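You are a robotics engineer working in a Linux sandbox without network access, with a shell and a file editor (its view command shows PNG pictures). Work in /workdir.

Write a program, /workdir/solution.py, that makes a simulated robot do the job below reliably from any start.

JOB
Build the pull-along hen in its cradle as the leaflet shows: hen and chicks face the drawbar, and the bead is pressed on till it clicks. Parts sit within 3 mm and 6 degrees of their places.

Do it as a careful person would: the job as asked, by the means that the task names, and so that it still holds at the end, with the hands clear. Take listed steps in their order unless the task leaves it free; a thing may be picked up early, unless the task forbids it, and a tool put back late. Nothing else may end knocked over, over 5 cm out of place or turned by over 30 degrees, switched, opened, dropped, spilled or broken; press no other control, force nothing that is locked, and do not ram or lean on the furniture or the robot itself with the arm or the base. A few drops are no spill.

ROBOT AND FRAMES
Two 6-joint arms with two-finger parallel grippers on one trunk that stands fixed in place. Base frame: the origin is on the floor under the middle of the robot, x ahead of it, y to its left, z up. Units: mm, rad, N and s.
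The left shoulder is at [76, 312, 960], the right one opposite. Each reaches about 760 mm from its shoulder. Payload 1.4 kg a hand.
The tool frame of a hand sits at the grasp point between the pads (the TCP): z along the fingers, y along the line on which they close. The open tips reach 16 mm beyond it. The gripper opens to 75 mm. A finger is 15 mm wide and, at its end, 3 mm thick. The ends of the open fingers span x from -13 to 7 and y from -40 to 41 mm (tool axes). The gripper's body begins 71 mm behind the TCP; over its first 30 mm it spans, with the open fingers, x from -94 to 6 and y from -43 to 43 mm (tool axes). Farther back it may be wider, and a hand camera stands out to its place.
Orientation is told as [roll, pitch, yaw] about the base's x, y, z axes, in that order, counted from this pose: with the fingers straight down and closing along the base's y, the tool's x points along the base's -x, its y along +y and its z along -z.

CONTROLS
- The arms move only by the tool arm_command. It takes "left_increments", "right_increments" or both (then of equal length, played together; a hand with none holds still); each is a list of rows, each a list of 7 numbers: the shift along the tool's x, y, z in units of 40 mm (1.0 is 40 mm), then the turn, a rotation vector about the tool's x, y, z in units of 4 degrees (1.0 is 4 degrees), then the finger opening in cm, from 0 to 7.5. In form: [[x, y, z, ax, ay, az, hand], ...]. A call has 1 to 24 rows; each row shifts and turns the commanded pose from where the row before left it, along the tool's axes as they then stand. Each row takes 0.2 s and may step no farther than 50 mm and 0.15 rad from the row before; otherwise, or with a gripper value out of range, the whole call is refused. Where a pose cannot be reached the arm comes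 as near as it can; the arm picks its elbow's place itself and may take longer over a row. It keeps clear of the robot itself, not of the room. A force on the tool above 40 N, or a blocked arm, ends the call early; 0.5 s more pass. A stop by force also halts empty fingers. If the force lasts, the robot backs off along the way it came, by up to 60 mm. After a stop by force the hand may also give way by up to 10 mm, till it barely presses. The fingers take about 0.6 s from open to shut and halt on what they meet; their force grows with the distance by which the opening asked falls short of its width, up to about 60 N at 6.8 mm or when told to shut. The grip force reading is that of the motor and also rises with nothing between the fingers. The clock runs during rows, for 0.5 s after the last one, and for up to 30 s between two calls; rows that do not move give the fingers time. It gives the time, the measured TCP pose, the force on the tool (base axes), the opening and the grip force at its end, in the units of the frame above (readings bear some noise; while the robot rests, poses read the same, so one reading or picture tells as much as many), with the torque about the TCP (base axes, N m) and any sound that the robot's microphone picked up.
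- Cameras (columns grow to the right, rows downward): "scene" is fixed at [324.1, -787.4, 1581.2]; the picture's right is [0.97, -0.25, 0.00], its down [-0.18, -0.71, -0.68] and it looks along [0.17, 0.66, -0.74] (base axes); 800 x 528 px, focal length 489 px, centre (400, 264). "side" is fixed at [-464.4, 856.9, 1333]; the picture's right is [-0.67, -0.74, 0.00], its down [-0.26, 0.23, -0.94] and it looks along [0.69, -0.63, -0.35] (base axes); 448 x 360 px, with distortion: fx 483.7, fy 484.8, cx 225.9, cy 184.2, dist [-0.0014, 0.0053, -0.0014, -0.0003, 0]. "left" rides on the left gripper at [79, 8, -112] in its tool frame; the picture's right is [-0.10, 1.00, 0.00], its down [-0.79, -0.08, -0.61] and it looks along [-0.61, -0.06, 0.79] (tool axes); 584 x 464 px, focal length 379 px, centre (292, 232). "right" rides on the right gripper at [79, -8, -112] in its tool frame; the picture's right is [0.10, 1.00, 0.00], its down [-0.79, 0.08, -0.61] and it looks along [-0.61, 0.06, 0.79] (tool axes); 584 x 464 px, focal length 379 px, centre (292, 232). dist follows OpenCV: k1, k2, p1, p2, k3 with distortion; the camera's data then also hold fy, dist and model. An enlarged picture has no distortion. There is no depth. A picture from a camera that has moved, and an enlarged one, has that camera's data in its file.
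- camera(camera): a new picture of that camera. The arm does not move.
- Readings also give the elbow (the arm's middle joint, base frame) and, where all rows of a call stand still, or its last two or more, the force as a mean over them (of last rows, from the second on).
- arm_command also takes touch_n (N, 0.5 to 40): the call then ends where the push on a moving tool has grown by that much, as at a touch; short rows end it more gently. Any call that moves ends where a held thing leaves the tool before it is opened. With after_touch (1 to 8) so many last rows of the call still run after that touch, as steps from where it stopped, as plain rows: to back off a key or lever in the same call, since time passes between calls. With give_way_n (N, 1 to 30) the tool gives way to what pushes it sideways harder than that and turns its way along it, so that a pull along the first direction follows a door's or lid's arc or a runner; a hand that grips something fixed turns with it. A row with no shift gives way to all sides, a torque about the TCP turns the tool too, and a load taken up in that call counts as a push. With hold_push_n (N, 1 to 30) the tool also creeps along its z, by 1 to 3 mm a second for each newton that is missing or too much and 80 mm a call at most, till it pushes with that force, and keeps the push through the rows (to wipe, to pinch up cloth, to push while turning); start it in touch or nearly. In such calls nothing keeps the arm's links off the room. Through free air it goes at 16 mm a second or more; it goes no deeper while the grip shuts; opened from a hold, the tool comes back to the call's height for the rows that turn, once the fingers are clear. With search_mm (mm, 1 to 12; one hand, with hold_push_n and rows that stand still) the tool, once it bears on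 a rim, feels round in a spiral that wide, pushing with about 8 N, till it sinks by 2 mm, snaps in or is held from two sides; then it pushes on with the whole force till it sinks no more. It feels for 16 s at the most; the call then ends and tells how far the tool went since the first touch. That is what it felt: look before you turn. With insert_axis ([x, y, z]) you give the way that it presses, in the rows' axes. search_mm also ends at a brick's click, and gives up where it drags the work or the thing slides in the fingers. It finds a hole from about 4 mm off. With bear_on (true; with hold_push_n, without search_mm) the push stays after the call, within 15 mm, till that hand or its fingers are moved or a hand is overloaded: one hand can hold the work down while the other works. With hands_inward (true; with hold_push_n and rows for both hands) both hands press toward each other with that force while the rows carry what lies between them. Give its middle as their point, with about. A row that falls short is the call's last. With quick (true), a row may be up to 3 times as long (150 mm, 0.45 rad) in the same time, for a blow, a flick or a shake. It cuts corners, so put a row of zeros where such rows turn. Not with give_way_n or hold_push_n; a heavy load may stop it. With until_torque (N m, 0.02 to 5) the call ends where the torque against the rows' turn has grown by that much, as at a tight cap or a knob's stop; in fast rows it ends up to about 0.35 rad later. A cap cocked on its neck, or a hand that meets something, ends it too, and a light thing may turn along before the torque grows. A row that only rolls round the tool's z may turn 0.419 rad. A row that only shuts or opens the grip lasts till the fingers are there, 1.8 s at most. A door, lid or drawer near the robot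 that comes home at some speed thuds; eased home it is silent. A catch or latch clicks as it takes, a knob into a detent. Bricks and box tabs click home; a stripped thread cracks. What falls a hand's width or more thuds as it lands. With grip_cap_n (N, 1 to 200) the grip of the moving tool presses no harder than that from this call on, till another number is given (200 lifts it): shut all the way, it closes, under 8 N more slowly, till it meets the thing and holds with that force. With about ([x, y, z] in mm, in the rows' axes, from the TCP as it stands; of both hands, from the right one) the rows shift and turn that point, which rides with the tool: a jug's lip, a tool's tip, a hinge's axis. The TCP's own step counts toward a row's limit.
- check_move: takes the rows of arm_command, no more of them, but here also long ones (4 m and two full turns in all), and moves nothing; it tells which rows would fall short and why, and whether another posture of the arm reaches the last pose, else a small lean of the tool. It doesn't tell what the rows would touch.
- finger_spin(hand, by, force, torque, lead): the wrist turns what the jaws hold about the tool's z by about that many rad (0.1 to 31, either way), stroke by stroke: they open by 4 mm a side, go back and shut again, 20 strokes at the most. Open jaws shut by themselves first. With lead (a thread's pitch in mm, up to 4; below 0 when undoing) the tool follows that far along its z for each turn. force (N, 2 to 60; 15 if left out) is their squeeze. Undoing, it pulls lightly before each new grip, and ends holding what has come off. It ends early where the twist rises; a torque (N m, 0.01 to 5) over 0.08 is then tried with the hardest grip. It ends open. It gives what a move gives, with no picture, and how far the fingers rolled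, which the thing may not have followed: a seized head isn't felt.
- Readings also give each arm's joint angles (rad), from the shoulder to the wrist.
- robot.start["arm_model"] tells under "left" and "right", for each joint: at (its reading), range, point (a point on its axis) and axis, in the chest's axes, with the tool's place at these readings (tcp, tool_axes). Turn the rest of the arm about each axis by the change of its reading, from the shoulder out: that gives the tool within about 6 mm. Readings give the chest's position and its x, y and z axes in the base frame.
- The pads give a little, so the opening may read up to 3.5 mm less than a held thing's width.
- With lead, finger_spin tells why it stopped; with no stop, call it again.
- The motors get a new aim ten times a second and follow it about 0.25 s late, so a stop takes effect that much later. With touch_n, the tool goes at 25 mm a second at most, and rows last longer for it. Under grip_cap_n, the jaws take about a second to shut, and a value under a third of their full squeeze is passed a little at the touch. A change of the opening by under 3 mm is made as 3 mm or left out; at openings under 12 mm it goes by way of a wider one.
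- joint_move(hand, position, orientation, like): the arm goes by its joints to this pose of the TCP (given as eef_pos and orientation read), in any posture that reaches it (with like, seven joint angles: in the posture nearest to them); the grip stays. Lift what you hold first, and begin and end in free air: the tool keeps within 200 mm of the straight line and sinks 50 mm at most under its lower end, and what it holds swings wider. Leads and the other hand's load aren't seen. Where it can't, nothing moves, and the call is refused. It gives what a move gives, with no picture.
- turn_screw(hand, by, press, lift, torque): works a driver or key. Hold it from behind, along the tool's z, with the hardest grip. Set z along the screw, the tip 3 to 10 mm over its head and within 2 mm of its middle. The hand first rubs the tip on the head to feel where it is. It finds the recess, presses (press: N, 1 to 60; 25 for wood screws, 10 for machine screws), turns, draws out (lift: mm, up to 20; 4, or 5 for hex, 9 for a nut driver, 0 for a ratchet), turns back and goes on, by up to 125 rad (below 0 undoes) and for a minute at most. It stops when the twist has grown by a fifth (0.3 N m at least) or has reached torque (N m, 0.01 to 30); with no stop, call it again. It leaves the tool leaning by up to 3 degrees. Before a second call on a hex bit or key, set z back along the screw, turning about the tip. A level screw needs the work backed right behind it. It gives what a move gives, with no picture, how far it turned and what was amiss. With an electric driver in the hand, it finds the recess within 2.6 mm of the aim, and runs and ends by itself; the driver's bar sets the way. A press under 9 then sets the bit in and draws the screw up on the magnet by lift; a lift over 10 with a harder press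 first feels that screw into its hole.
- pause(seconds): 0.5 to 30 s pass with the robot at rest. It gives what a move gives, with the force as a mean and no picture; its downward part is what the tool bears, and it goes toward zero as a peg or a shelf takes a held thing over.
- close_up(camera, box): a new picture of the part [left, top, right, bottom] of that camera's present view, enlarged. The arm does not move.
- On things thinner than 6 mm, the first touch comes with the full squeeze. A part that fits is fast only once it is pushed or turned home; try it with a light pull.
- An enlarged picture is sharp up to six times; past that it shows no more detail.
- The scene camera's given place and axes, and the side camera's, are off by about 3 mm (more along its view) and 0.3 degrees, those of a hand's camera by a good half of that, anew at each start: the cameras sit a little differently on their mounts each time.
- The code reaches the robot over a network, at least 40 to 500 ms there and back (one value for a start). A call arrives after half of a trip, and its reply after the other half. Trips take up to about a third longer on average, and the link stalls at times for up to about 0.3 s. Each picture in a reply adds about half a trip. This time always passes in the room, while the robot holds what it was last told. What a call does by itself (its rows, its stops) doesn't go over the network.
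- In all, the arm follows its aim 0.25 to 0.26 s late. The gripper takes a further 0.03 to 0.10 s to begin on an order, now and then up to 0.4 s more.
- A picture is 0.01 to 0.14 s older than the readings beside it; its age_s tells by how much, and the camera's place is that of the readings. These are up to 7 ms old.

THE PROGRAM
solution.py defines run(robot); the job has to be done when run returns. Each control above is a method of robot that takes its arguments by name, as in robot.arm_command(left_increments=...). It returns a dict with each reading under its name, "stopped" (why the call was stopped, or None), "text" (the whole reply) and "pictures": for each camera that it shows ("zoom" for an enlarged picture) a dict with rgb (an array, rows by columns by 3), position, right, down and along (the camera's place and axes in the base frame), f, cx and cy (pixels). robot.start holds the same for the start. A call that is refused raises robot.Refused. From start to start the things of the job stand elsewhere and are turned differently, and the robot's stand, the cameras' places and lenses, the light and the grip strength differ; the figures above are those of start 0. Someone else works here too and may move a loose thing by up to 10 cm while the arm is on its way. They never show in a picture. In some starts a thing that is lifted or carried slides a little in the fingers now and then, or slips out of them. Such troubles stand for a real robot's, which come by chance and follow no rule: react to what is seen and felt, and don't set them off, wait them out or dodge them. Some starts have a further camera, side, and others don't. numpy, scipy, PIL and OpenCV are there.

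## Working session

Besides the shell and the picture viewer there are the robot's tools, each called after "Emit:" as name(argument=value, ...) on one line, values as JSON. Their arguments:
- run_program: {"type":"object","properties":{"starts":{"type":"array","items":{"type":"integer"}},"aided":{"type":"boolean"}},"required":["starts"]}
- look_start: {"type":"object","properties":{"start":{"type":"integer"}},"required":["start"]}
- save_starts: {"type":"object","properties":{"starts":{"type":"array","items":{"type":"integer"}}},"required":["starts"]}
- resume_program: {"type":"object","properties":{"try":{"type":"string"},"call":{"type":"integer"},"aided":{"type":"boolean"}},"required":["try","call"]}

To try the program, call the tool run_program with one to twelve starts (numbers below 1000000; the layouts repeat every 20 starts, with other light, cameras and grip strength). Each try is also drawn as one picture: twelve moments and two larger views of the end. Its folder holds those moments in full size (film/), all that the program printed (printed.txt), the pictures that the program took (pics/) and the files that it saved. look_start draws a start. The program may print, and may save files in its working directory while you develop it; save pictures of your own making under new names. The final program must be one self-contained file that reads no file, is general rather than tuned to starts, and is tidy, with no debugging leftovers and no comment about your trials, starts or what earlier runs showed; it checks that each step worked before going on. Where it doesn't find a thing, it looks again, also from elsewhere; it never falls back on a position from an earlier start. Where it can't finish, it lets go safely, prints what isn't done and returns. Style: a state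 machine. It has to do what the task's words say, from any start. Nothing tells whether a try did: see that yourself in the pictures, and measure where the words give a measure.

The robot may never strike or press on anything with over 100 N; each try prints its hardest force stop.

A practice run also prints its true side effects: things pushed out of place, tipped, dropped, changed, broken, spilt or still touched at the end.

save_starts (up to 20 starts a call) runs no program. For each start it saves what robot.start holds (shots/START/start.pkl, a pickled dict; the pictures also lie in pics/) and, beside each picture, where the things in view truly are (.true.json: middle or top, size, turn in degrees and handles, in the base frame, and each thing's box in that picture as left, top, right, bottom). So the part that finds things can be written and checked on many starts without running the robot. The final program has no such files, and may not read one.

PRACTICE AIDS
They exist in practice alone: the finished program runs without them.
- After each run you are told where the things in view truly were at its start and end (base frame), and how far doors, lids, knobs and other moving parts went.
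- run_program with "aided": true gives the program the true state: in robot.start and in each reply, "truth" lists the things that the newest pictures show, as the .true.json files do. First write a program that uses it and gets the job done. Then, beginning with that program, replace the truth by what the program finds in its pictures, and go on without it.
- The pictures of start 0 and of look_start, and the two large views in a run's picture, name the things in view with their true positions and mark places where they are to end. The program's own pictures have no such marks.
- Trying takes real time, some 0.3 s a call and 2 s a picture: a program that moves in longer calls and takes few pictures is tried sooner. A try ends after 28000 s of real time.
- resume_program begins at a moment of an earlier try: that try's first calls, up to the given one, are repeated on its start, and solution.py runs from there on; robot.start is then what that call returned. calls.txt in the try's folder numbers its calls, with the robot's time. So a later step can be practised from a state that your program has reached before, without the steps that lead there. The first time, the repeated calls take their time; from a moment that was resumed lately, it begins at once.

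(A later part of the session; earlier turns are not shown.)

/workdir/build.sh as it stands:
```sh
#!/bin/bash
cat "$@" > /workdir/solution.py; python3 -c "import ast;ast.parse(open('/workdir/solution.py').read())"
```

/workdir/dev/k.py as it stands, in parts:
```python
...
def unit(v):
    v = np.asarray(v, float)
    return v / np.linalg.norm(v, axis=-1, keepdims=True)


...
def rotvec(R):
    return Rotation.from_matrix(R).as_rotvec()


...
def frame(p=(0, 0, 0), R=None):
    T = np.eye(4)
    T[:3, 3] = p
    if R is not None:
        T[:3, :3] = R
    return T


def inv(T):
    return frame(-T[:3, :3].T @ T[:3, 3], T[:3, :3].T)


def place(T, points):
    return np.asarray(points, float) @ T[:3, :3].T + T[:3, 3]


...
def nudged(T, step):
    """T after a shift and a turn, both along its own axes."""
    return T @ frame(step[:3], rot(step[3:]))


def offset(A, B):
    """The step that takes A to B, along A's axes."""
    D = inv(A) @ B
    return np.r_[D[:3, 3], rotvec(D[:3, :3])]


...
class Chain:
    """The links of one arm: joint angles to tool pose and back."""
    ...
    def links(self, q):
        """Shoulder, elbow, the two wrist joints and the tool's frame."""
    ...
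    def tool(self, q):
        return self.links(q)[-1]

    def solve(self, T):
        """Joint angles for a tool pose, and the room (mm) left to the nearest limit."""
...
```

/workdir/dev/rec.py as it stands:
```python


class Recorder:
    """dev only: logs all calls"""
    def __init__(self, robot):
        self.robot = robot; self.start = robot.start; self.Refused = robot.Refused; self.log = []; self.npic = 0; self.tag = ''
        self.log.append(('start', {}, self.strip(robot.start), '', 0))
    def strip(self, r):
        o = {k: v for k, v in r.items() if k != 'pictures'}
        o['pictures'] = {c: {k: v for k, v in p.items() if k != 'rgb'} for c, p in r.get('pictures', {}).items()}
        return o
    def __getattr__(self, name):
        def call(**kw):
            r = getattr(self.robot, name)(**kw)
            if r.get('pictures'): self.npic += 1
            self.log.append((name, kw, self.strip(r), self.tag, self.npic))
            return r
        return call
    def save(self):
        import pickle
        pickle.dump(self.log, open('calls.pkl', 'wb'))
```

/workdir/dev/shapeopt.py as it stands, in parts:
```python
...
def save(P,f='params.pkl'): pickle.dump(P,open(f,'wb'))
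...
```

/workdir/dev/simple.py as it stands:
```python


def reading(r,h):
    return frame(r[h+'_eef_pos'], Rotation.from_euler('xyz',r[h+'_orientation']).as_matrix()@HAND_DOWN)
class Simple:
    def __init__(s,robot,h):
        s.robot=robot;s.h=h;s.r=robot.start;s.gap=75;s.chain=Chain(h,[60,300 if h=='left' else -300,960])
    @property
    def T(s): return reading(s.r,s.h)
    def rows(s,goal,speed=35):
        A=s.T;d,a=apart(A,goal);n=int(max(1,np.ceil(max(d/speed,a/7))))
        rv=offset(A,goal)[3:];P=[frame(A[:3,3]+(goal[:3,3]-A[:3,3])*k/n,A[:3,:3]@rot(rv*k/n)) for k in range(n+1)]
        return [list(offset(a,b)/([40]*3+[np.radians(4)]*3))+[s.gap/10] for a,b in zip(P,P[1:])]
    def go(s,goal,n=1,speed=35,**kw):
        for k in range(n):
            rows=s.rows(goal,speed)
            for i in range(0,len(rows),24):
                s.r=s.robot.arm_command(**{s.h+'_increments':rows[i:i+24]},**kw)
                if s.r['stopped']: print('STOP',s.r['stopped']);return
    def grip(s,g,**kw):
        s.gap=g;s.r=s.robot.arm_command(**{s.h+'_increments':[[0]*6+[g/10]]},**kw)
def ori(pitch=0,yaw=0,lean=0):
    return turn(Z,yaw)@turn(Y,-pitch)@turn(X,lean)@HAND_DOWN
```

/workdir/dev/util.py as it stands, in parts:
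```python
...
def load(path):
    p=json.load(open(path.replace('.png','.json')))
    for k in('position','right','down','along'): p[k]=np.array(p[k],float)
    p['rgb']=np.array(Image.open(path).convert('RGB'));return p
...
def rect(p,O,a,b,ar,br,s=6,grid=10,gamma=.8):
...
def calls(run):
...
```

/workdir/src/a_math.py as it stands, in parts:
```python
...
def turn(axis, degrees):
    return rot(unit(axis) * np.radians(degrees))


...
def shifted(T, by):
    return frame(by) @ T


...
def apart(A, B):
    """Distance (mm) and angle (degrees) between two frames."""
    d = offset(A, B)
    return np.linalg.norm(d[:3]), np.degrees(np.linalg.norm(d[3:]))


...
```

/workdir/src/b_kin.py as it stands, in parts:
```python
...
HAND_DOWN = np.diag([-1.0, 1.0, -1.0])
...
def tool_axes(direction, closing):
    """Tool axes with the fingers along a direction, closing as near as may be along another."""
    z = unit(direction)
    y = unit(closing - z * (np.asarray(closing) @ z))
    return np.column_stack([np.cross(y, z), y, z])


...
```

View /tmp/a.png

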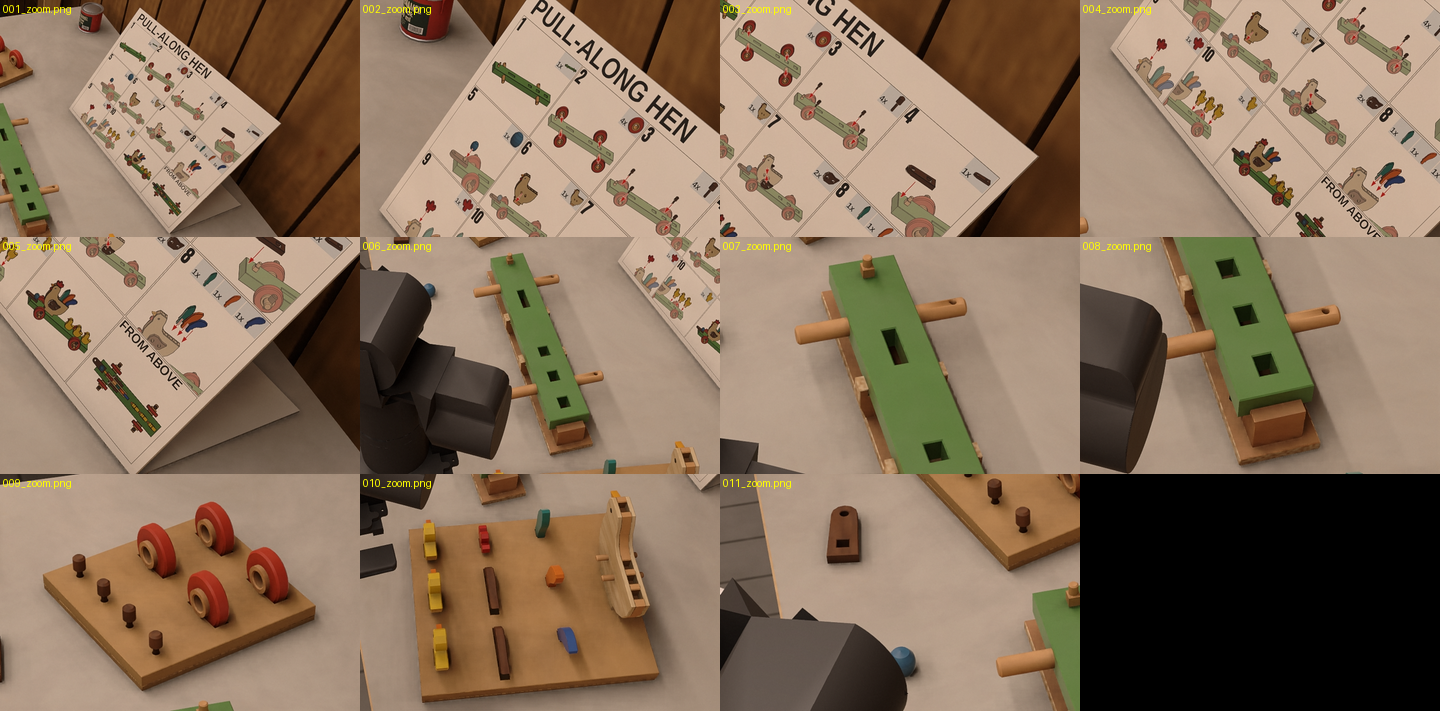

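```bash
cd /workdir/dev && cat > errfit.py <<'EOF'
from shapefit import *
from scipy.optimize import least_squares
D=pickle.load(open('hand007.pkl','rb'))
def axes(ch,q):
    s,e,b,w,T=ch.links(q);hd=-ch.sign*q[0];out=np.array([np.cos(hd),np.sin(hd),0]);ac=np.cross(Z,out)
    link=unit(w-b);a5=np.cross(ac,link)
    return [ch.foot,s,e,b,w,w],[-ch.sign*Z,ac,ac,ac,-ch.sign*a5*1,-ch.sign*T[:3,2]],T
def torque(ch,q):
    s,e,b,w,T=ch.links(q);pts,ax,_=axes(ch,q)
    masses=[(1,(s+e)/2,1.47),(2,(e+b)/2,.98),(3,(b+w)/2,.47),(4,w,.4),(5,place(T,[-44,0,-100]),.7)]
    return np.array([sum(np.cross(p-pts[j],[0,0,-9.81*m])@ax[j] for k,p,m in masses if k>=j)/1000 for j in range(6)])
if __name__=='__main__':
  for h in('left','right'):
    ch=Chain(h,[60,300 if h=='left' else -300,960]);E=[d for d in D if d['h']==h and d['support']>.5 and np.sqrt(np.diag(d['cov']))[:3].max()<.8]
    print(h,len(E))
    # check axis signs
    q=E[0]['q'];pts,ax,T=axes(ch,q)
    print([round(float(rotvec(ch.tool(q+1e-4*np.eye(6)[j])[:3,:3]@T[:3,:3].T)@ax[j]/1e-4),2) for j in range(6)])
    for d in E: d['tau']=torque(ch,d['q'])
    for mode in('dq','dq+k','dq+k+mount','all'):
        use=dict(dq=1,k='k' in mode or mode=='all',m='mount' in mode or mode=='all',b=mode=='all')
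        def res(x,raw=False):
            R=[]
            for d in E:
                q=d['q'];dq=x[:6]+x[6:12]*d['tau']
                T=nudged(frame(),x[18:24])@frame(-ch.foot*0)@ch.tool(q+dq)@inv(ch.tool(q))@d['T']
                T=nudged(T,x[12:18]);r=offset(T,d['true'])
                R.append(r if raw else np.linalg.solve(np.linalg.cholesky(d['cov']+np.diag([.2**2]*3+[.001**2]*3)),r))
            if raw: return np.array(R)
            sig=np.r_[[.05]*6,[.01 if use['k'] else 1e-6]*6,[2]*3+[.004]*3 if use['m'] else [1e-3]*3+[1e-6]*3,[2]*3+[.003]*3 if use['b'] else [1e-3]*3+[1e-6]*3]
            return np.r_[np.concatenate(R),x/sig]
        s=least_squares(res,np.zeros(24),loss='soft_l1',x_scale='jac');r=res(s.x,True)
        print(mode,'rms',np.sqrt((r[:,:3]**2).mean(0)),np.degrees(np.sqrt((r[:,3:]**2).mean(0))),'\n  dq',np.degrees(s.x[:6]),'k',np.degrees(s.x[6:12]),'m',s.x[12:18]*[1,1,1,57,57,57],'b',s.x[18:]*[1,1,1,57,57,57])
    for d,rr in zip(E,r): print(d['q'],d['tau'],rr*[1,1,1,57,57,57])
EOF
python3 errfit.py
```

```text
left 12
[1.0, 1.0, 1.0, 1.0, 1.0, 1.0]
dq rms [0.95 1.85 0.66] [0.4  0.27 0.22] 
  dq [-0.1   0.39 -0.67  0.97  0.78  2.85] k [-0.  0.  0.  0.  0. -0.] m [-0. -0. -0. -0. -0.  0.] b [ 0. -0.  0.  0. -0. -0.]
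dq+k rms [0.47 1.66 0.48] [0.35 0.17 0.21] 
  dq [-0.09 -0.87  0.87  0.15  0.9   2.85] k [-0.    0.09 -0.22  0.95  1.59 -0.  ] m [-0. -0. -0. -0.  0.  0.] b [ 0. -0.  0.  0.  0. -0.]
dq+k+mount rms [0.38 1.29 0.58] [0.35 0.17 0.23] 
  dq [-0.01 -1.41  0.11 -0.07  0.87  2.92] k [-0.    0.1   0.1   0.43  1.49  0.  ] m [-2.7   0.09 -0.45 -0.07 -0.05 -0.01] b [ 0. -0. -0.  0.  0. -0.]
all rms [0.25 0.75 0.4 ] [0.1  0.07 0.1 ] 
  dq [0.07 0.69 0.05 0.21 0.72 3.22] k [ 0.    0.02  0.15  0.12  1.28 -0.  ] m [-2.7   0.42 -0.39  0.11  0.02 -0.02] b [27.29  0.89 -4.09  0.01 -1.59 -0.07]
[0.51 0.92 1.19 0.22 1.68 0.35] [ 0.   12.68  5.91  1.03 -0.03  0.  ] [-0.35 -0.14  0.09  0.06 -0.03 -0.04]
[0.54 1.05 0.8  0.77 1.58 0.02] [ 0.   13.19  5.8   0.71 -0.    0.  ] [-0.09  1.95 -0.07 -0.23 -0.1  -0.23]
[ 0.54  1.03  0.91  0.58  1.25 -0.41] [ 0.   13.17  5.88  0.82  0.12 -0.  ] [ 0.1  -0.07  0.19 -0.08  0.04  0.13]
[0.65 1.05 0.85 0.43 1.48 0.09] [ 0.   13.48  6.1   1.03  0.03  0.  ] [ 0.18 -0.63 -0.53 -0.05  0.05  0.  ]
[0.35 1.08 0.91 0.68 0.9  0.45] [ 0.   13.12  5.62  0.6   0.25  0.  ] [-0.03  0.38 -1.07 -0.02 -0.1  -0.01]
[0.38 0.85 1.38 0.24 1.11 0.82] [ 0.   11.93  5.53  0.86  0.16  0.  ] [-0.05  0.15  0.27 -0.05 -0.02 -0.07]
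[0.07 0.69 1.03 1.15 1.59 0.07] [ 0.   10.9   5.45  0.37 -0.01  0.  ] [-0.51 -0.06 -0.31  0.09  0.01  0.08]
[0.06 0.8  0.92 0.9  1.6  0.05] [ 0.   11.87  5.79  0.71 -0.01 -0.  ] [ 0.48 -1.14  0.13  0.17  0.04  0.13]
[0.1  0.65 1.4  0.61 1.79 0.4 ] [ 0.   10.75  5.61  0.65 -0.09  0.  ] [ 0.11  0.15  0.44  0.05  0.11 -0.07]
[ 0.03  0.64  1.42  0.58  1.41 -0.28] [ 0.   10.69  5.63  0.68  0.06  0.  ] [-0.21  0.19  0.12 -0.02 -0.14  0.08]
[0.22 0.76 1.31 0.83 2.08 0.24] [ 0.   11.09  5.25  0.32 -0.21  0.  ] [ 0.21  0.53  0.04  0.08 -0.   -0.06]
[-0.09  0.69  1.43  0.72  1.1  -0.1 ] [ 0.   10.71  5.27  0.41  0.2   0.  ] [-0.   -0.83 -0.17  0.09  0.07  0.12]
right 15
[1.0, 1.0, 1.0, 1.0, 1.0, 1.0]
dq rms [2.21 2.66 0.65] [0.34 0.36 0.21] 
  dq [-1.27 -2.66  4.05 -3.43 -2.62  3.17] k [ 0.  0. -0. -0.  0.  0.] m [ 0. -0. -0. -0.  0.  0.] b [-0. -0. -0.  0. -0. -0.]
dq+k rms [2.09 2.3  0.83] [0.25 0.33 0.22] 
  dq [-1.3  -3.64  7.   -3.66 -2.79  3.1 ] k [-0.    0.08 -0.52  0.26  1.23  0.  ] m [ 0. -0. -0. -0. -0.  0.] b [-0. -0. -0.  0. -0. -0.]
dq+k+mount rms [1.75 2.25 1.  ] [0.21 0.31 0.2 ] 
  dq [-0.81 -2.12  3.24 -3.48 -2.17  3.57] k [-0.    0.02  0.03 -0.44  0.52  0.  ] m [ 1.84 -2.36 -4.27 -0.39  0.07  0.03] b [-0. -0.  0.  0. -0. -0.]
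all rms [0.4  0.5  0.46] [0.09 0.1  0.14] 
  dq [-0.4   1.02 -0.6  -2.64 -2.63  4.18] k [-0.   -0.    0.13  0.3   1.21  0.  ] m [-0.13 -1.61 -0.91 -0.13  0.18  0.02] b [  7.86 -12.54  -2.4   -0.32  -1.14   0.06]
[0.11 0.71 1.17 1.   1.6  0.11] [ 0.   11.01  5.45  0.37 -0.01 -0.  ] [ 0.11 -0.65 -0.41 -0.06 -0.14 -0.04]
[0.22 0.67 1.37 0.59 1.68 0.19] [ 0.   10.94  5.67  0.7  -0.04  0.  ] [ 0.73 -0.21 -0.17 -0.14 -0.14 -0.07]
[0.12 0.68 1.63 0.03 1.4  0.09] [ 0.   10.85  5.51  1.02  0.06  0.  ] [-0.31  0.34 -0.38  0.2  -0.06 -0.  ]
[ 0.16  0.74  1.42  0.5   1.05 -0.75] [ 0.   11.15  5.43  0.63  0.2  -0.  ] [ 0.42 -0.32 -0.2   0.11 -0.01 -0.01]
[ 0.1   0.97  0.79  1.08  0.96 -0.27] [ 0.   12.52  5.48  0.39  0.25 -0.  ] [-0.05  0.45  0.08  0.01  0.02 -0.09]
[ 0.29  0.65  1.58  0.18  1.23 -0.17] [ 0.   10.74  5.62  0.94  0.11  0.  ] [ 0.33 -0.37 -0.54 -0.06  0.13 -0.07]
[-0.04  1.03  0.98  1.    0.78 -0.04] [ 0.   12.46  5.17  0.17  0.32  0.  ] [-0.48 -0.43 -0.98  0.06 -0.17  0.12]
[-0.04  0.77  1.5   0.44  0.88  0.4 ] [ 0.   11.05  5.14  0.56  0.26  0.  ] [ 0.21  0.2   0.19 -0.01  0.    0.02]
[0.22 0.69 1.4  0.7  1.65 0.21] [ 0.   10.82  5.37  0.48 -0.03 -0.  ] [ 0.12  0.38  0.05  0.02 -0.09 -0.08]
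[0.11 0.7  1.18 1.   1.6  0.11] [ 0.   10.96  5.45  0.37 -0.01 -0.  ] [ 0.38  0.45  0.5   0.01 -0.09 -0.17]
[-0.34  0.87  0.73  1.3   1.49 -0.32] [ 0.   11.85  5.33  0.34  0.04 -0.  ] [ 0.47 -0.91  0.05  0.14  0.12  0.24]
[-0.37  0.79  1.02  0.91  1.23 -0.65] [ 0.   11.73  5.66  0.56  0.14  0.  ] [-0.85  1.02  1.1  -0.07  0.08  0.03]
[-0.3   0.71  1.18  0.73  1.59  0.04] [ 0.   11.33  5.8   0.72 -0.01  0.  ] [-0.23 -0.49 -0.05  0.03 -0.01  0.13]
[-0.47  1.03  0.8   1.21  1.03 -0.52] [ 0.   12.53  5.24  0.14  0.23  0.  ] [-0.16 -0.14  0.01 -0.03  0.    0.35]
[-0.2   0.69  1.44  0.58  1.93 -0.2 ] [ 0.   10.87  5.42  0.58 -0.15 -0.  ] [-0.13  0.24 -0.12  0.02  0.15  0.1 ]
```

```bash
cd /workdir/dev
python3 - <<'EOF'
from shapefit import *
p=load('/workdir/shots/2/pics/000_scene.png')
im=rect(p,[0,0,740],[0,-1,0],[1,0,0],(-600,700),(200,900),s=1,grid=50)
Image.fromarray(im).save('/tmp/a.png')
EOF
```

```text
(no output)
```

View /tmp/a.png

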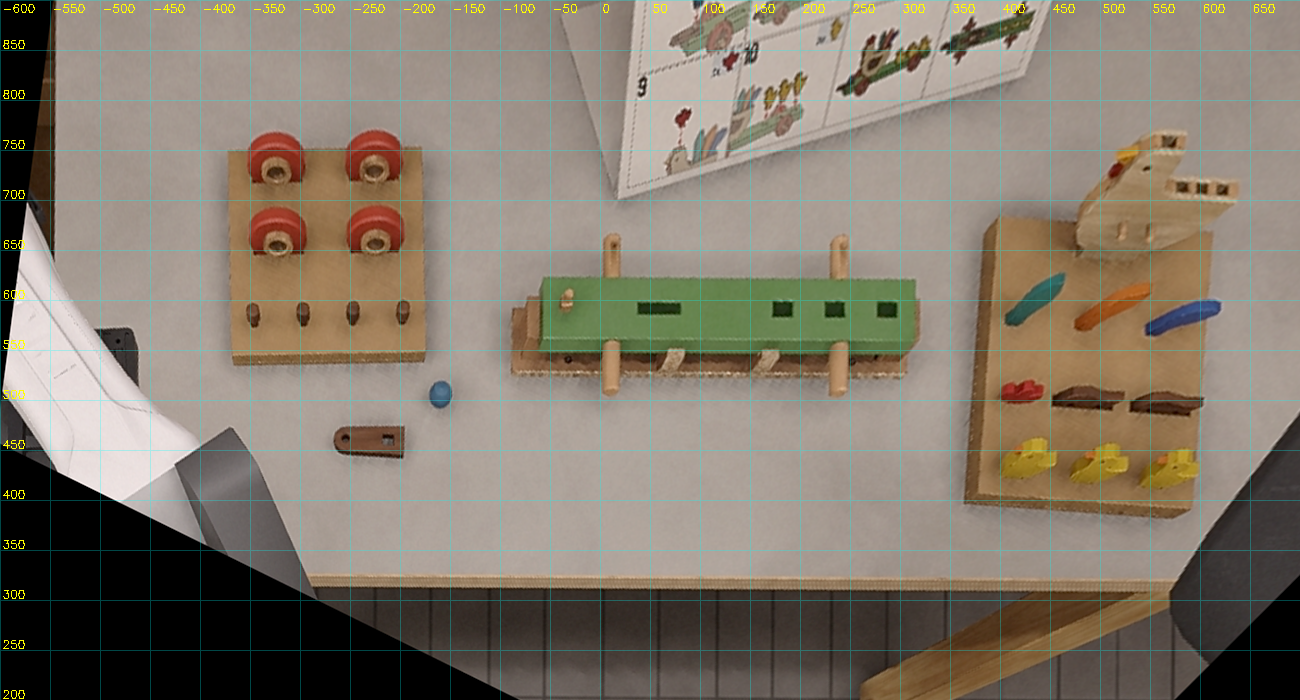

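```bash
cd /workdir && cat > dev/exp1.py <<'EOF'

import sys
def run(robot):
    sys.stdout=open('log.txt','w');np.set_printoptions(precision=2,suppress=True,linewidth=200)
    robot=Recorder(robot)
    try: body(robot)
    finally: robot.save();sys.stdout.flush()
def body(robot):
    a=Simple(robot,'right');h='right'
    def step(v,n=1,**kw):
        d=a.T[:3,:3].T@np.array(v,float)/40/n
        a.r=robot.arm_command(right_increments=[list(d)+[0,0,0,a.gap/10]]*n,**kw)
    a.grip(0)
    a.go(frame([500,-200,860],ori(25)),2)
    for ax in range(3):
        p0=a.T[:3,3].copy();c=0
        for s in [1]*5+[-1]*10+[1]*5+[3,-3,3,-3,.5,.5,.5,-.5,-.5,-.5]:
            step(np.eye(3)[ax]*s);c+=s;print('small',ax,c,a.T[:3,3]-p0,a.r['right_ft_force'],round(a.r['t'],1))
    a.go(frame([420,-200,775],ori(10)),2)
    step([0,0,-30],10,touch_n=3);print('touch',a.T[:3,3],a.r['right_ft_force'],a.r['text'][:600])
    for s in [0,0,-2,-2,-2,-2,-2,-2,-2,2,2,2,2,2,2,2,2,2,2]:
        step([0,0,s]);print('press',s,a.T[:3,3],a.r['right_ft_force'],a.r['stopped'])
    a.go(frame([400,-200,820],ori(0)))
    for yaw in(90,-90,0):
        R=ori(0,yaw)
        a.go(frame([290,-230,820],R),2)
        for depth in(3,10,15,20,25,30,35,40,50,60):
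            x=312-(depth*.6 if yaw else depth*1.3+10)
            a.go(frame([x-6,-230,756-depth],R),2)
            step([40,0,0],16,touch_n=4);print('edge',yaw,depth,a.T[:3,3],np.degrees(offset(frame(R=R),a.T)[3:]),a.r['right_ft_force'],a.r['stopped'])
            step([-22,0,0],2)
        a.go(frame([250,-230,820],R),1)
    # camera collision
    R=ori(70);a.go(frame([520,-200,950],ori(30)));a.go(frame([520,-200,850],R),2)
    step([0,0,-44],16,touch_n=4);print('cam',a.T[:3,3],place(a.T,[79,-8,-112]),a.r['stopped'])
    if not a.r['stopped']: step([0,0,-20],8,touch_n=4);print('cam',a.T[:3,3],place(a.T,[79,-8,-112]),a.r['stopped'])
    robot.camera(camera='scene')
    step([0,0,40],2)
EOF
./build.sh src/a_math.py src/b_kin.py dev/rec.py dev/simple.py dev/exp1.py
```

```text
(no output)
```

Emit:
run_program(starts=[2], aided=true)

```text
start 2: the program ran to its end; ended at 286 s after 253 calls; force stops 0; side effects: none; picture: runs/008_start2/film.png
truly, at the start (base frame, mm): red wheel middle [633.0, 325.0, 773.0], turned -89.0 degrees; walnut linchpin middle [558.0, 349.0, 763.0], turned -89.0 degrees; red wheel middle [636.0, 232.0, 773.0], turned -89.0 degrees; walnut linchpin middle [559.0, 301.0, 763.0], turned -89.0 degrees; red wheel middle [703.0, 327.0, 773.0], turned -89.0 degrees; walnut linchpin middle [560.0, 253.0, 763.0], turned -89.0 degrees; red wheel middle [706.0, 233.0, 773.0], turned -89.0 degrees; walnut linchpin middle [561.0, 205.0, 763.0], turned -89.0 degrees; walnut drawbar middle [451.0, 236.0, 745.0], turned -91.0 degrees; wooden hen middle [633.0, -471.0, 816.0], turned -94.0 degrees; walnut wing middle [483.0, -458.0, 764.0], turned -94.0 degrees; walnut wing middle [478.0, -534.0, 764.0], turned -94.0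 degrees; red comb middle [488.0, -392.0, 768.0], turned -94.0 degrees; teal tail feather middle [563.0, -391.0, 786.0], turned -94.0 degrees; orange tail feather middle [558.0, -464.0, 784.0], turned -94.0 degrees; blue tail feather middle [553.0, -538.0, 776.0], turned -94.0 degrees
truly, at the end (base frame, mm): red wheel middle [633.0, 325.0, 773.0], turned -89.0 degrees; walnut linchpin middle [558.0, 349.0, 763.0], turned -89.0 degrees; red wheel middle [636.0, 232.0, 773.0], turned -89.0 degrees; walnut linchpin middle [559.0, 301.0, 763.0], turned -89.0 degrees; red wheel middle [703.0, 327.0, 773.0], turned -89.0 degrees; walnut linchpin middle [560.0, 253.0, 763.0], turned -89.0 degrees; red wheel middle [706.0, 233.0, 773.0], turned -89.0 degrees; walnut linchpin middle [561.0, 205.0, 763.0], turned -89.0 degrees; walnut drawbar middle [451.0, 236.0, 745.0], turned -91.0 degrees; wooden hen middle [633.0, -471.0, 816.0], turned -94.0 degrees; walnut wing middle [483.0, -458.0, 764.0], turned -94.0 degrees; walnut wing middle [478.0, -534.0, 764.0], turned -94.0 degrees; red comb middle [488.0, -392.0, 768.0], turned -94.0 degrees; teal tail feather middle [563.0, -391.0, 786.0], turned -94.0 degrees; orange tail feather middle [558.0, -464.0, 784.0], turned -94.0 degrees; blue tail feather middle [553.0, -538.0, 776.0], turned -94.0 degrees
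```

```bash
cd /workdir && cut -c1-420 runs/008_start2/log.txt | awk 'NR<=45 || NR>90' | sed 's/  */ /g'
```

```text
small 0 1 [2.3 0.5 0.4] [-4.1, -1.7, 0.7] 5.5
small 0 2 [ 2.8 1. -0.6] [-4.6, -1.5, -0.6] 6.3
small 0 3 [ 3.9 0.5 -0.2] [-3.5, -1.6, -0.1] 7.1
small 0 4 [5.4 1.2 0.6] [-4.6, 0.1, -0.7] 7.9
small 0 5 [6.9 0.3 0.1] [-4.6, 0.5, 0.7] 8.7
small 0 4 [ 6.5 0.3 -0.2] [1.3, 0.8, 2.1] 9.4
small 0 3 [ 5. 0.2 -1.2] [3.5, 1.2, -1.4] 10.2
small 0 2 [ 3.7 -0.1 -1.4] [3.9, 1.9, -0.4] 11.0
small 0 1 [ 1.4 0. -2.2] [4.2, 1.1, -0.6] 11.8
small 0 0 [ 1.5 0.2 -1.7] [4.0, 1.7, -0.8] 12.6
small 0 -1 [-0.2 0.5 -1.7] [4.9, 0.6, 0.1] 13.3
small 0 -2 [-1.2 -0.3 -2.1] [4.7, 0.5, -0.5] 14.1
small 0 -3 [-2.3 -0.5 -2. ] [4.0, 1.1, -0.3] 14.9
small 0 -4 [-3.3 -0.5 -2.3] [4.0, 1.5, -0.4] 15.7
small 0 -5 [-3.9 -0.8 -2. ] [5.2, 1.3, 0.5] 16.5
small 0 -4 [-3.4 -0.4 -1.6] [0.3, -0.3, -0.5] 17.2
small 0 -3 [-3.4 -0.4 -1.5] [-0.4, -0.2, -0.4] 18.0
small 0 -2 [-1.3 -0.2 -0.1] [-3.7, -0.9, -0.3] 18.8
small 0 -1 [ 0.1 -0.6 0.6] [-4.6, -1.6, -1.0] 19.6
small 0 0 [ 2.4 -0.1 1. ] [-4.6, -1.5, -0.9] 20.4
small 0 3 [5.6 0.4 0.5] [-5.3, -2.1, 0.0] 21.1
small 0 0 [ 1.6 0.4 -1.2] [5.1, 0.4, -0.6] 21.9
small 0 3 [ 4.4 -0.1 0.3] [-4.1, -0.4, -0.8] 22.7
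small 0 0 [ 2.3 0. -0.9] [4.8, 1.7, -1.3] 23.5
small 0 0.5 [ 2. 0.7 -1.2] [1.8, 0.0, -0.2] 24.3
small 0 1.0 [ 2.5 0.4 -1.1] [-3.3, -1.1, -1.0] 25.0
small 0 1.5 [ 2.5 0.4 -1. ] [-2.4, -0.8, -1.8] 25.8
small 0 1.0 [ 2.5 0.4 -1. ] [-2.4, -1.4, -1.1] 26.6
small 0 0.5 [ 2.5 0.4 -1. ] [-2.1, 0.3, -0.9] 27.4
small 0 0.0 [ 2.3 0.3 -0.9] [3.5, 1.2, 0.3] 28.2
small 1 1 [-0.1 0.9 -0.2] [1.4, -0.1, -0.7] 28.9
small 1 2 [-0.2 1.6 0.3] [-0.3, -0.2, -0.9] 29.7
small 1 3 [-0.2 2.4 0.3] [-1.5, -0.8, -2.1] 30.5
small 1 4 [0. 4.1 1.1] [-2.3, -0.3, 0.6] 31.3
small 1 5 [-0.2 4.9 1. ] [1.1, -0.3, -0.6] 32.1
small 1 4 [-0.1 4.4 0.9] [1.7, -0.8, 0.1] 32.9
small 1 3 [-0.4 3.2 0.4] [2.9, 0.8, 0.1] 33.6
small 1 2 [-0.2 2.7 0.4] [-1.6, -0.3, -0.6] 34.4
small 1 1 [-0.3 1.3 0.2] [2.5, 1.3, 0.5] 35.2
small 1 0 [-0.3 -0.3 -0.1] [4.0, 1.3, -0.2] 36.0
small 1 -1 [ 0.2 -1.1 0.3] [4.2, 1.9, -0.4] 36.8
small 1 -2 [-0.6 -2.4 -0.5] [3.3, 0.9, 0.3] 37.5
small 1 -3 [-1.1 -3.6 -1.2] [3.7, 1.9, -0.4] 38.3
small 1 -4 [-1.5 -5.1 -0.3] [1.9, 0.7, 0.7] 39.1
small 1 -5 [-1.9 -6.7 -1. ] [4.0, 2.6, 1.2] 39.9
touch [ 419.7 -200.1 754.9] [-0.6, -0.3, 1.7] t: 79.5
left_eef_pos: [261.0, 462.4, 994.4]
left_orientation: [0.007, 0.002, 0.004]
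left_ft_force: [-0.5, 0.7, 0.6]
left_moment: [-0.01, -0.03, 0.02]
left_finger_gap: 75.0
left_grip_force: 0.0
left_joint angles: [-0.583, 0.082, 0.0, 1.682, 1.374, 1.578, -0.579]
left_elbow: [94.9, 322.8, 1222.9]
right_eef_pos: [419.7, -200.1, 754.9]
right_orientation: [-0.002, -0.173, 0.0]
right_ft_force: [-0.6, -0.3, 1.7]
right_moment: [-0.04, 0.03, 0.03]
right_finger_gap: 0.0
right_grip_force: 35.9
right_joint angles: [0.262, 0.677, 0.0, 1.854, 0.443, 1.616, 0.258]
right_elbow: [238.6, -252.2, 1166.0]
right j
press 0 [ 419.7 -200.1 754.9] [0.2, -0.1, 1.8] None
press 0 [ 419.7 -200.1 754.9] [0.4, -0.1, 0.8] None
press -2 [ 419.5 -199.8 754.5] [-1.8, -1.5, 4.5] None
press -2 [ 419.3 -199.7 754.1] [-4.4, -1.9, 9.5] None
press -2 [ 419.2 -199.9 753.9] [1.3, -0.1, 13.5] None
press -2 [ 418.7 -200. 753.5] [-0.7, -1.2, 16.8] None
press -2 [ 418.5 -200. 753.2] [1.1, -0.9, 19.1] None
press -2 [ 418.4 -200. 752.6] [-3.8, -2.3, 24.7] None
press -2 [ 417.9 -199.9 751.4] [-4.0, -3.5, 28.6] None
press 2 [ 418.2 -199.6 752.4] [-1.3, -1.7, 27.7] None
press 2 [ 418.4 -199.6 752.8] [0.4, -1.4, 22.3] None
press 2 [ 418.8 -199.6 753.1] [-0.1, -1.7, 19.3] None
press 2 [ 418.9 -199.4 753.6] [1.8, 0.2, 12.6] None
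press 2 [ 419.1 -199.6 754.3] [2.9, -0.1, 9.5] None
press 2 [ 419.3 -199.3 754.6] [-0.6, -1.6, 6.0] None
press 2 [ 419.4 -199.6 754.9] [3.0, -0.2, 2.5] None
press 2 [ 419. -199.6 755.3] [1.5, -0.7, -1.2] None
press 2 [ 418.8 -199.7 756.7] [1.1, -0.4, -2.3] None
press 2 [ 418.9 -199.6 759.4] [0.9, 0.3, -1.6] None
edge 90 3 [ 320.4 -228.7 752.7] [-0.4 0.11 -0.07] [1.9, 1.2, -1.3] stopped in row 9 (right hand): the force on the tool changed by as much as was asked; the commanded pose now lies on the row's line, as far along as the tool got
edge 90 10 [ 319.4 -229.4 745.6] [-0.17 -0.23 0.5 ] [1.5, 1.6, -0.9] stopped in row 10 (right hand): the force on the tool changed by as much as was asked; the commanded pose now lies on the row's line, as far along as the tool got
edge 90 15 [ 318.5 -230.6 739.8] [-0.23 0.29 0.1 ] [0.6, 0.4, -0.5] stopped in row 11 (right hand): the force on the tool changed by as much as was asked; the commanded pose now lies on the row's line, as far along as the tool got
edge 90 20 [ 317.3 -230.1 735.7] [ 0.12 -0.23 0.56] [1.9, 0.1, -1.8] stopped in row 11 (right hand): the force on the tool changed by as much as was asked; the commanded pose now lies on the row's line, as far along as the tool got
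edge 90 25 [ 316.2 -229.2 730.5] [-0.4 -0.12 0.27] [1.4, 0.6, 0.9] stopped in row 13 (right hand): the force on the tool changed by as much as was asked; the commanded pose now lies on the row's line, as far along as the tool got
edge 90 30 [ 314.2 -229.3 726. ] [-0.4 -0. 0.39] [2.0, 0.6, -1.9] stopped in row 13 (right hand): the force on the tool changed by as much as was asked; the commanded pose now lies on the row's line, as far along as the tool got
edge 90 35 [ 311.6 -229.7 720.1] [-0.29 0.11 -0.01] [1.4, 0.3, -1.6] stopped in row 14 (right hand): the force on the tool changed by as much as was asked; the commanded pose now lies on the row's line, as far along as the tool got
edge 90 40 [ 310.4 -228.1 716.4] [-0.11 -0. 0.1 ] [1.2, 0.5, -1.1] stopped in row 14 (right hand): the force on the tool changed by as much as was asked; the commanded pose now lies on the row's line, as far along as the tool got
edge 90 50 [ 306.2 -229.7 705.9] [-0.11 -0. 0.1 ] [1.5, 0.6, -0.8] stopped in row 15 (right hand): the force on the tool changed by as much as was asked; the commanded pose now lies on the row's line, as far along as the tool got
edge 90 60 [ 301.4 -229.9 695.5] [-0.11 0.17 0.1 ] [1.5, -0.3, -0.9] stopped in row 15 (right hand): the force on the tool changed by as much as was asked; the commanded pose now lies on the row's line, as far along as the tool got
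edge -90 3 [ 264.9 -223.6 819.9] [ -1.2 0.28 120.57] [-1.2, -1.8, 0.4] None
edge -90 10 [ 249.5 -220.5 817.7] [ -1.44 0.15 117.59] [-2.2, -0.2, 0.8] None
edge -90 15 [ 248.2 -219.5 818. ] [ -1.59 0.17 117.02] [-2.9, -1.0, -0.1] None
edge -90 20 [ 252.3 -218.4 817.9] [ -1.85 0. 117.19] [-1.8, -0.6, 0.7] None
edge -90 25 [ 252.5 -216.5 816.2] [ -2.36 0.09 116.62] [-2.3, -1.1, -0.3] None
edge -90 30 [ 256.9 -214.9 815.8] [ -2.61 0.08 116.79] [-2.8, -0.8, 0.4] None
edge -90 35 [ 261.9 -213.5 815.6] [ -2.95 0.04 116.97] [-1.9, -0.5, 0.2] None
edge -90 40 [ 266.1 -211.5 814.8] [ -3.4 0.23 116.91] [-1.6, -1.6, 0.0] None
edge -90 50 [ 262.5 -209.5 812.9] [ -3.67 0.2 115.88] [-2.0, -1.4, 1.2] None
edge -90 60 [ 269. -207.5 812.9] [ -3.9 0.33 116.22] [-1.3, -1.5, -0.4] None
edge 0 3 [ 311.3 -229.4 751.8] [-0. 0.69 0.29] [3.2, 0.9, -2.7] stopped in row 11 (right hand): the force on the tool changed by as much as was asked; the commanded pose now lies on the row's line, as far along as the tool got
edge 0 10 [ 306.3 -230.6 746. ] [-0.06 0.52 0.8 ] [2.6, 1.5, -1.9] stopped in row 14 (right hand): the force on the tool changed by as much as was asked; the commanded pose now lies on the row's line, as far along as the tool got
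edge 0 15 [ 296.3 -229.2 741.3] [-0.11 -0.57 0.23] [2.0, 0.0, -1.2] stopped in row 9 (right hand): the force on the tool changed by as much as was asked; the commanded pose now lies on the row's line, as far along as the tool got
edge 0 20 [ 297.3 -228.5 735.6] [0.11 0. 0.11] [1.8, 0.3, -1.0] stopped in row 13 (right hand): the force on the tool changed by as much as was asked; the commanded pose now lies on the row's line, as far along as the tool got
edge 0 25 [ 286.3 -229.4 732.2] [ 0. -0.29 0.29] [1.8, 0.3, -1.6] stopped in row 10 (right hand): the force on the tool changed by as much as was asked; the commanded pose now lies on the row's line, as far along as the tool got
edge 0 30 [ 294.4 -229.7 732.4] [0.11 0.06 0.29] [0.9, 1.0, -0.4] stopped in row 13 (right hand): the force on the tool changed by as much as was asked; the commanded pose now lies on the row's line, as far along as the tool got
edge 0 35 [ 291. -229.5 728.6] [0.11 0.17 0.4 ] [1.5, 0.7, -1.6] stopped in row 12 (right hand): the force on the tool changed by as much as was asked; the commanded pose now lies on the row's line, as far along as the tool got
edge 0 40 [ 290.1 -229.9 727.5] [-0. 0.23 0.4 ] [1.6, -0.3, -1.4] stopped in row 11 (right hand): the force on the tool changed by as much as was asked; the commanded pose now lies on the row's line, as far along as the tool got
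edge 0 50 [ 288.5 -229.4 726.2] [-0.06 0.29 0.29] [2.2, 0.8, -0.6] stopped in row 11 (right hand): the force on the tool changed by as much as was asked; the commanded pose now lies on the row's line, as far along as the tool got
edge 0 60 [ 288.8 -229.4 725.8] [-0.11 0.11 0.29] [1.6, 0.9, -0.8] stopped in row 11 (right hand): the force on the tool changed by as much as was asked; the commanded pose now lies on the row's line, as far along as the tool got
cam [ 520.5 -200.2 804.9] [ 388.08 -208.41 769.61] None
cam [ 527.3 -197.8 796. ] [ 396.7 -205.5 754.37] None
```

```bash
cd /workdir && ls runs/008_start2/pics | tail -3; python3 - <<'EOF'
import sys;sys.path.insert(0,'dev')
from util import *
c=calls('008_start2')
for x in c[-6:]: print(x['name'],x['state']['right_eef_pos'],x['state']['right_orientation'],x['state']['right_ft_force'],x['r'].get('stopped'), x['r']['text'][-300:] if x['name']=='arm_command' else '')
im=Image.open(c[-2]['file']);im.crop((300,100,800,450)).resize((1000,700)).save('/tmp/a.png')
EOF
```

```text
000_side.png
288_scene.json
288_scene.png
arm_command [519.4, -202.5, 849.4] [0.0, -1.216, 0.002] [-0.3, -0.7, 3.3] None ap: 0.0
right_grip_force: 36.0
right_joint angles: [0.295, 0.473, 0.0, 2.395, -0.927, 1.847, 0.105]
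right_elbow: [194.1, -259.1, 1195.2]
right joints allow a turn about the tool's z of: [1.92, -2.094]
chest position: [-0.2, -0.0, 960.0]
chest axes: [[1.0, 0.0, 0.0], [0.0, 1.0, 0.0], [0.0, 0.0, 1.0]]
arm_command [519.9, -200.1, 850.0] [0.0, -1.218, 0.004] [-2.5, -0.5, 1.7] None gap: 0.0
right_grip_force: 36.7
right_joint angles: [0.302, 0.475, 0.0, 2.393, -0.93, 1.852, 0.106]
right_elbow: [193.9, -258.0, 1195.0]
right joints allow a turn about the tool's z of: [1.92, -2.094]
chest position: [-0.2, -0.0, 960.0]
chest axes: [[1.0, 0.0, 0.0], [0.0, 1.0, 0.0], [0.0, 0.0, 1.0]]
arm_command [520.5, -200.2, 804.9] [-0.004, -1.217, 0.005] [-0.8, -0.6, 2.6] None r_gap: 0.0
right_grip_force: 36.8
right_joint angles: [0.302, 0.66, 0.0, 2.381, -1.1, 1.852, 0.106]
right_elbow: [233.1, -245.9, 1169.0]
right joints allow a turn about the tool's z of: [1.92, -2.094]
chest position: [-0.2, -0.0, 960.0]
chest axes: [[1.0, 0.0, 0.0], [0.0, 1.0, 0.0], [0.0, 0.0, 1.0]]
arm_command [527.3, -197.8, 796.0] [0.044, -1.264, -0.04] [-1.7, 0.0, 5.5] None ap: 0.0
right_grip_force: 36.6
right_joint angles: [0.304, 0.744, 0.0, 2.363, -1.216, 1.854, 0.106]
right_elbow: [250.0, -241.0, 1154.0]
right joints allow a turn about the tool's z of: [1.92, -2.094]
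chest position: [-0.2, -0.0, 960.0]
chest axes: [[1.0, 0.0, 0.0], [0.0, 1.0, 0.0], [0.0, 0.0, 1.0]]
camera [527.3, -197.8, 796.0] [0.044, -1.264, -0.04] [-1.7, 0.0, 5.5] None 
arm_command [524.0, -198.6, 824.7] [0.005, -1.227, -0.002] [0.8, 0.8, -3.6] None gap: 0.0
right_grip_force: 36.4
right_joint angles: [0.302, 0.59, 0.0, 2.377, -1.038, 1.852, 0.106]
right_elbow: [219.1, -250.0, 1179.1]
right joints allow a turn about the tool's z of: [1.92, -2.094]
chest position: [-0.2, -0.0, 960.0]
chest axes: [[1.0, 0.0, 0.0], [0.0, 1.0, 0.0], [0.0, 0.0, 1.0]]
```

View /tmp/a.png

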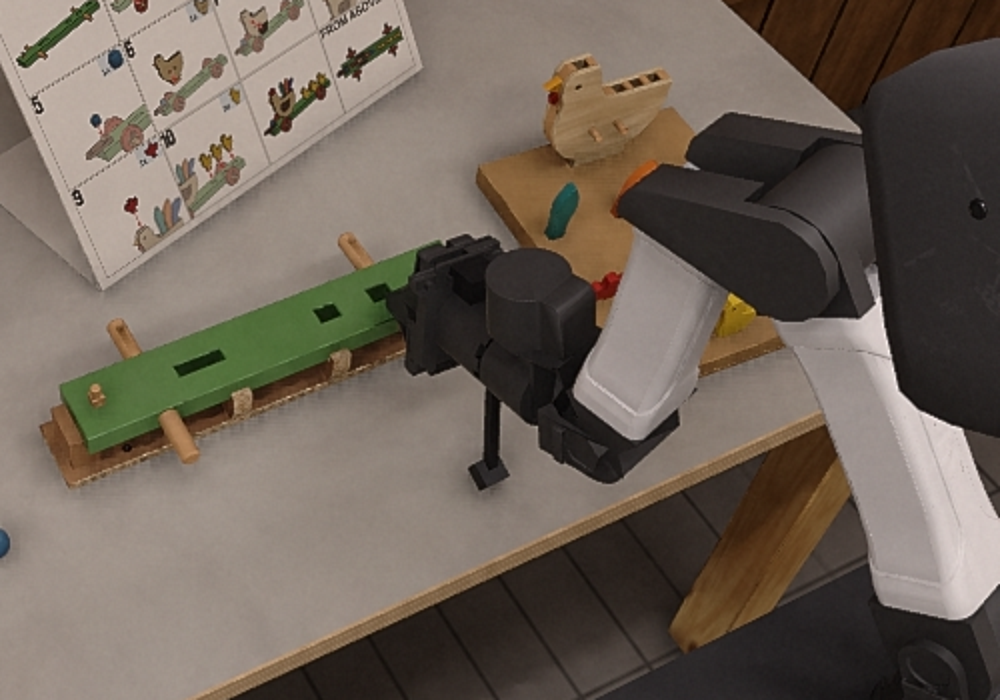

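```bash
cd /workdir
cat > dev/exp2.py <<'EOF'

import sys
def run(robot):
    sys.stdout=open('log.txt','w');np.set_printoptions(precision=2,suppress=True,linewidth=200)
    robot=Recorder(robot)
    try: body(robot)
    finally: robot.save();sys.stdout.flush()
def jgo(a,goal):
    q0=np.delete(a.r[a.h+'_joint angles'],2);q1,room=a.chain.solve(goal)
    n=int(np.ceil(max(np.abs(q1-q0).max()/.05,1)))
    while True:
        P=[a.chain.tool(q0+(q1-q0)*k/n) for k in range(n+1)];P[0]=a.T
        if max(max(apart(x,y)[0]/45,apart(x,y)[1]/8) for x,y in zip(P,P[1:]))<1: break
        n+=1
    rows=[list(offset(x,y)/([40]*3+[np.radians(4)]*3))+[a.gap/10] for x,y in zip(P,P[1:])]
    for i in range(0,len(rows),24):
        a.r=a.robot.arm_command(**{a.h+'_increments':rows[i:i+24]})
        if a.r['stopped']: print('STOP',a.r['stopped'])
def body(robot):
    rng=np.random.default_rng(1)
    A={h:Simple(robot,h) for h in('left','right')}
    for h,a in A.items():
        sg=1 if h=='left' else -1;home=a.T.copy();poses=[]
        while len(poses)<45:
            aim=np.array([550,rng.uniform(-230,40),790]) if rng.random()<.65 else (np.array([620,270,760]) if h=='left' else np.array([520,-470,770]))
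            R=turn(Z,rng.uniform(-100,100))@turn(Y,-rng.uniform(-10,55))@turn(X,rng.uniform(-40,40))@HAND_DOWN
            look=R@unit([-.61,0,.79]);d=rng.uniform(190,330);T=frame(aim-look*d-R@[79,0,-112],R)
            q,room=a.chain.solve(T)
            low=min(place(T,p)[2] for p in([0,40,16],[0,-40,16],[-90,70,-55],[-90,-70,-55],[95,0,-112]))
            if room>5 and low>(905 if T[1,3]<-300 else 835) and T[0,3]<640 and T[0,3]>330 and look[2]<-.4 and sg*T[1,3]>-170: poses.append((q,T))
        order=[];cur=np.delete(a.r[h+'_joint angles'],2)
        while poses:
            i=int(np.argmin([np.abs(q-cur).sum() for q,T in poses]));cur=poses[i][0];order.append(poses.pop(i))
        robot.tag='chassis'
        for k,(q,T) in enumerate(order):
            q0=np.delete(a.r[h+'_joint angles'],2)
            mid=a.chain.tool((q+q0)/2)
            if np.linalg.norm(T[:3,3]-a.T[:3,3])>120 and mid[2,3]<950:
                mid=shifted(mid,[-40,0,950-mid[2,3]])
                if a.chain.solve(mid)[1]>0: jgo(a,mid)
            jgo(a,T);robot.camera(camera=h)
            if k in(5,20):
                for v in([0,4,0],[0,-4,0],[0,-4,0],[0,4,0],[-4,0,0],[4,0,0],[0,0,4],[0,0,-4]):
                    a.go(shifted(a.T,v));robot.camera(camera=h)
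        robot.tag='';jgo(a,shifted(a.T,[-60,0,40]));jgo(a,home)
    L,R=A['left'],A['right']
    L.gap=R.gap=10
    TL=frame([380,60,930],tool_axes([0.3,-1,-.5],X));TR=frame([380,-60,930],tool_axes([0.3,1,-.5],X))
    for a,T in((L,TL),(R,TR)):
        if a.chain.solve(T)[1]<0 or T[2,0]<0: T[:3,:2]*=-1
        print(a.chain.solve(T));jgo(a,T);a.go(T)
    robot.tag='fingers'
    for c in('left','right','scene'): robot.camera(camera=c)
    for y in (-30,-10,0,10,15,20,25):
        T=shifted(TR,[0,y+60,0]);print('check',robot.check_move(right_increments=R.rows(T))['text'][:400])
        R.go(T,speed=5,touch_n=3);print(y,R.T[:3,3],L.T[:3,3],R.r['text'][-200:] if R.r['stopped'] else '')
        if R.r['stopped']: break
    for c in('left','right','scene'): robot.camera(camera=c)
EOF
./build.sh src/a_math.py src/b_kin.py dev/rec.py dev/simple.py dev/exp2.py
```

```text
(no output)
```

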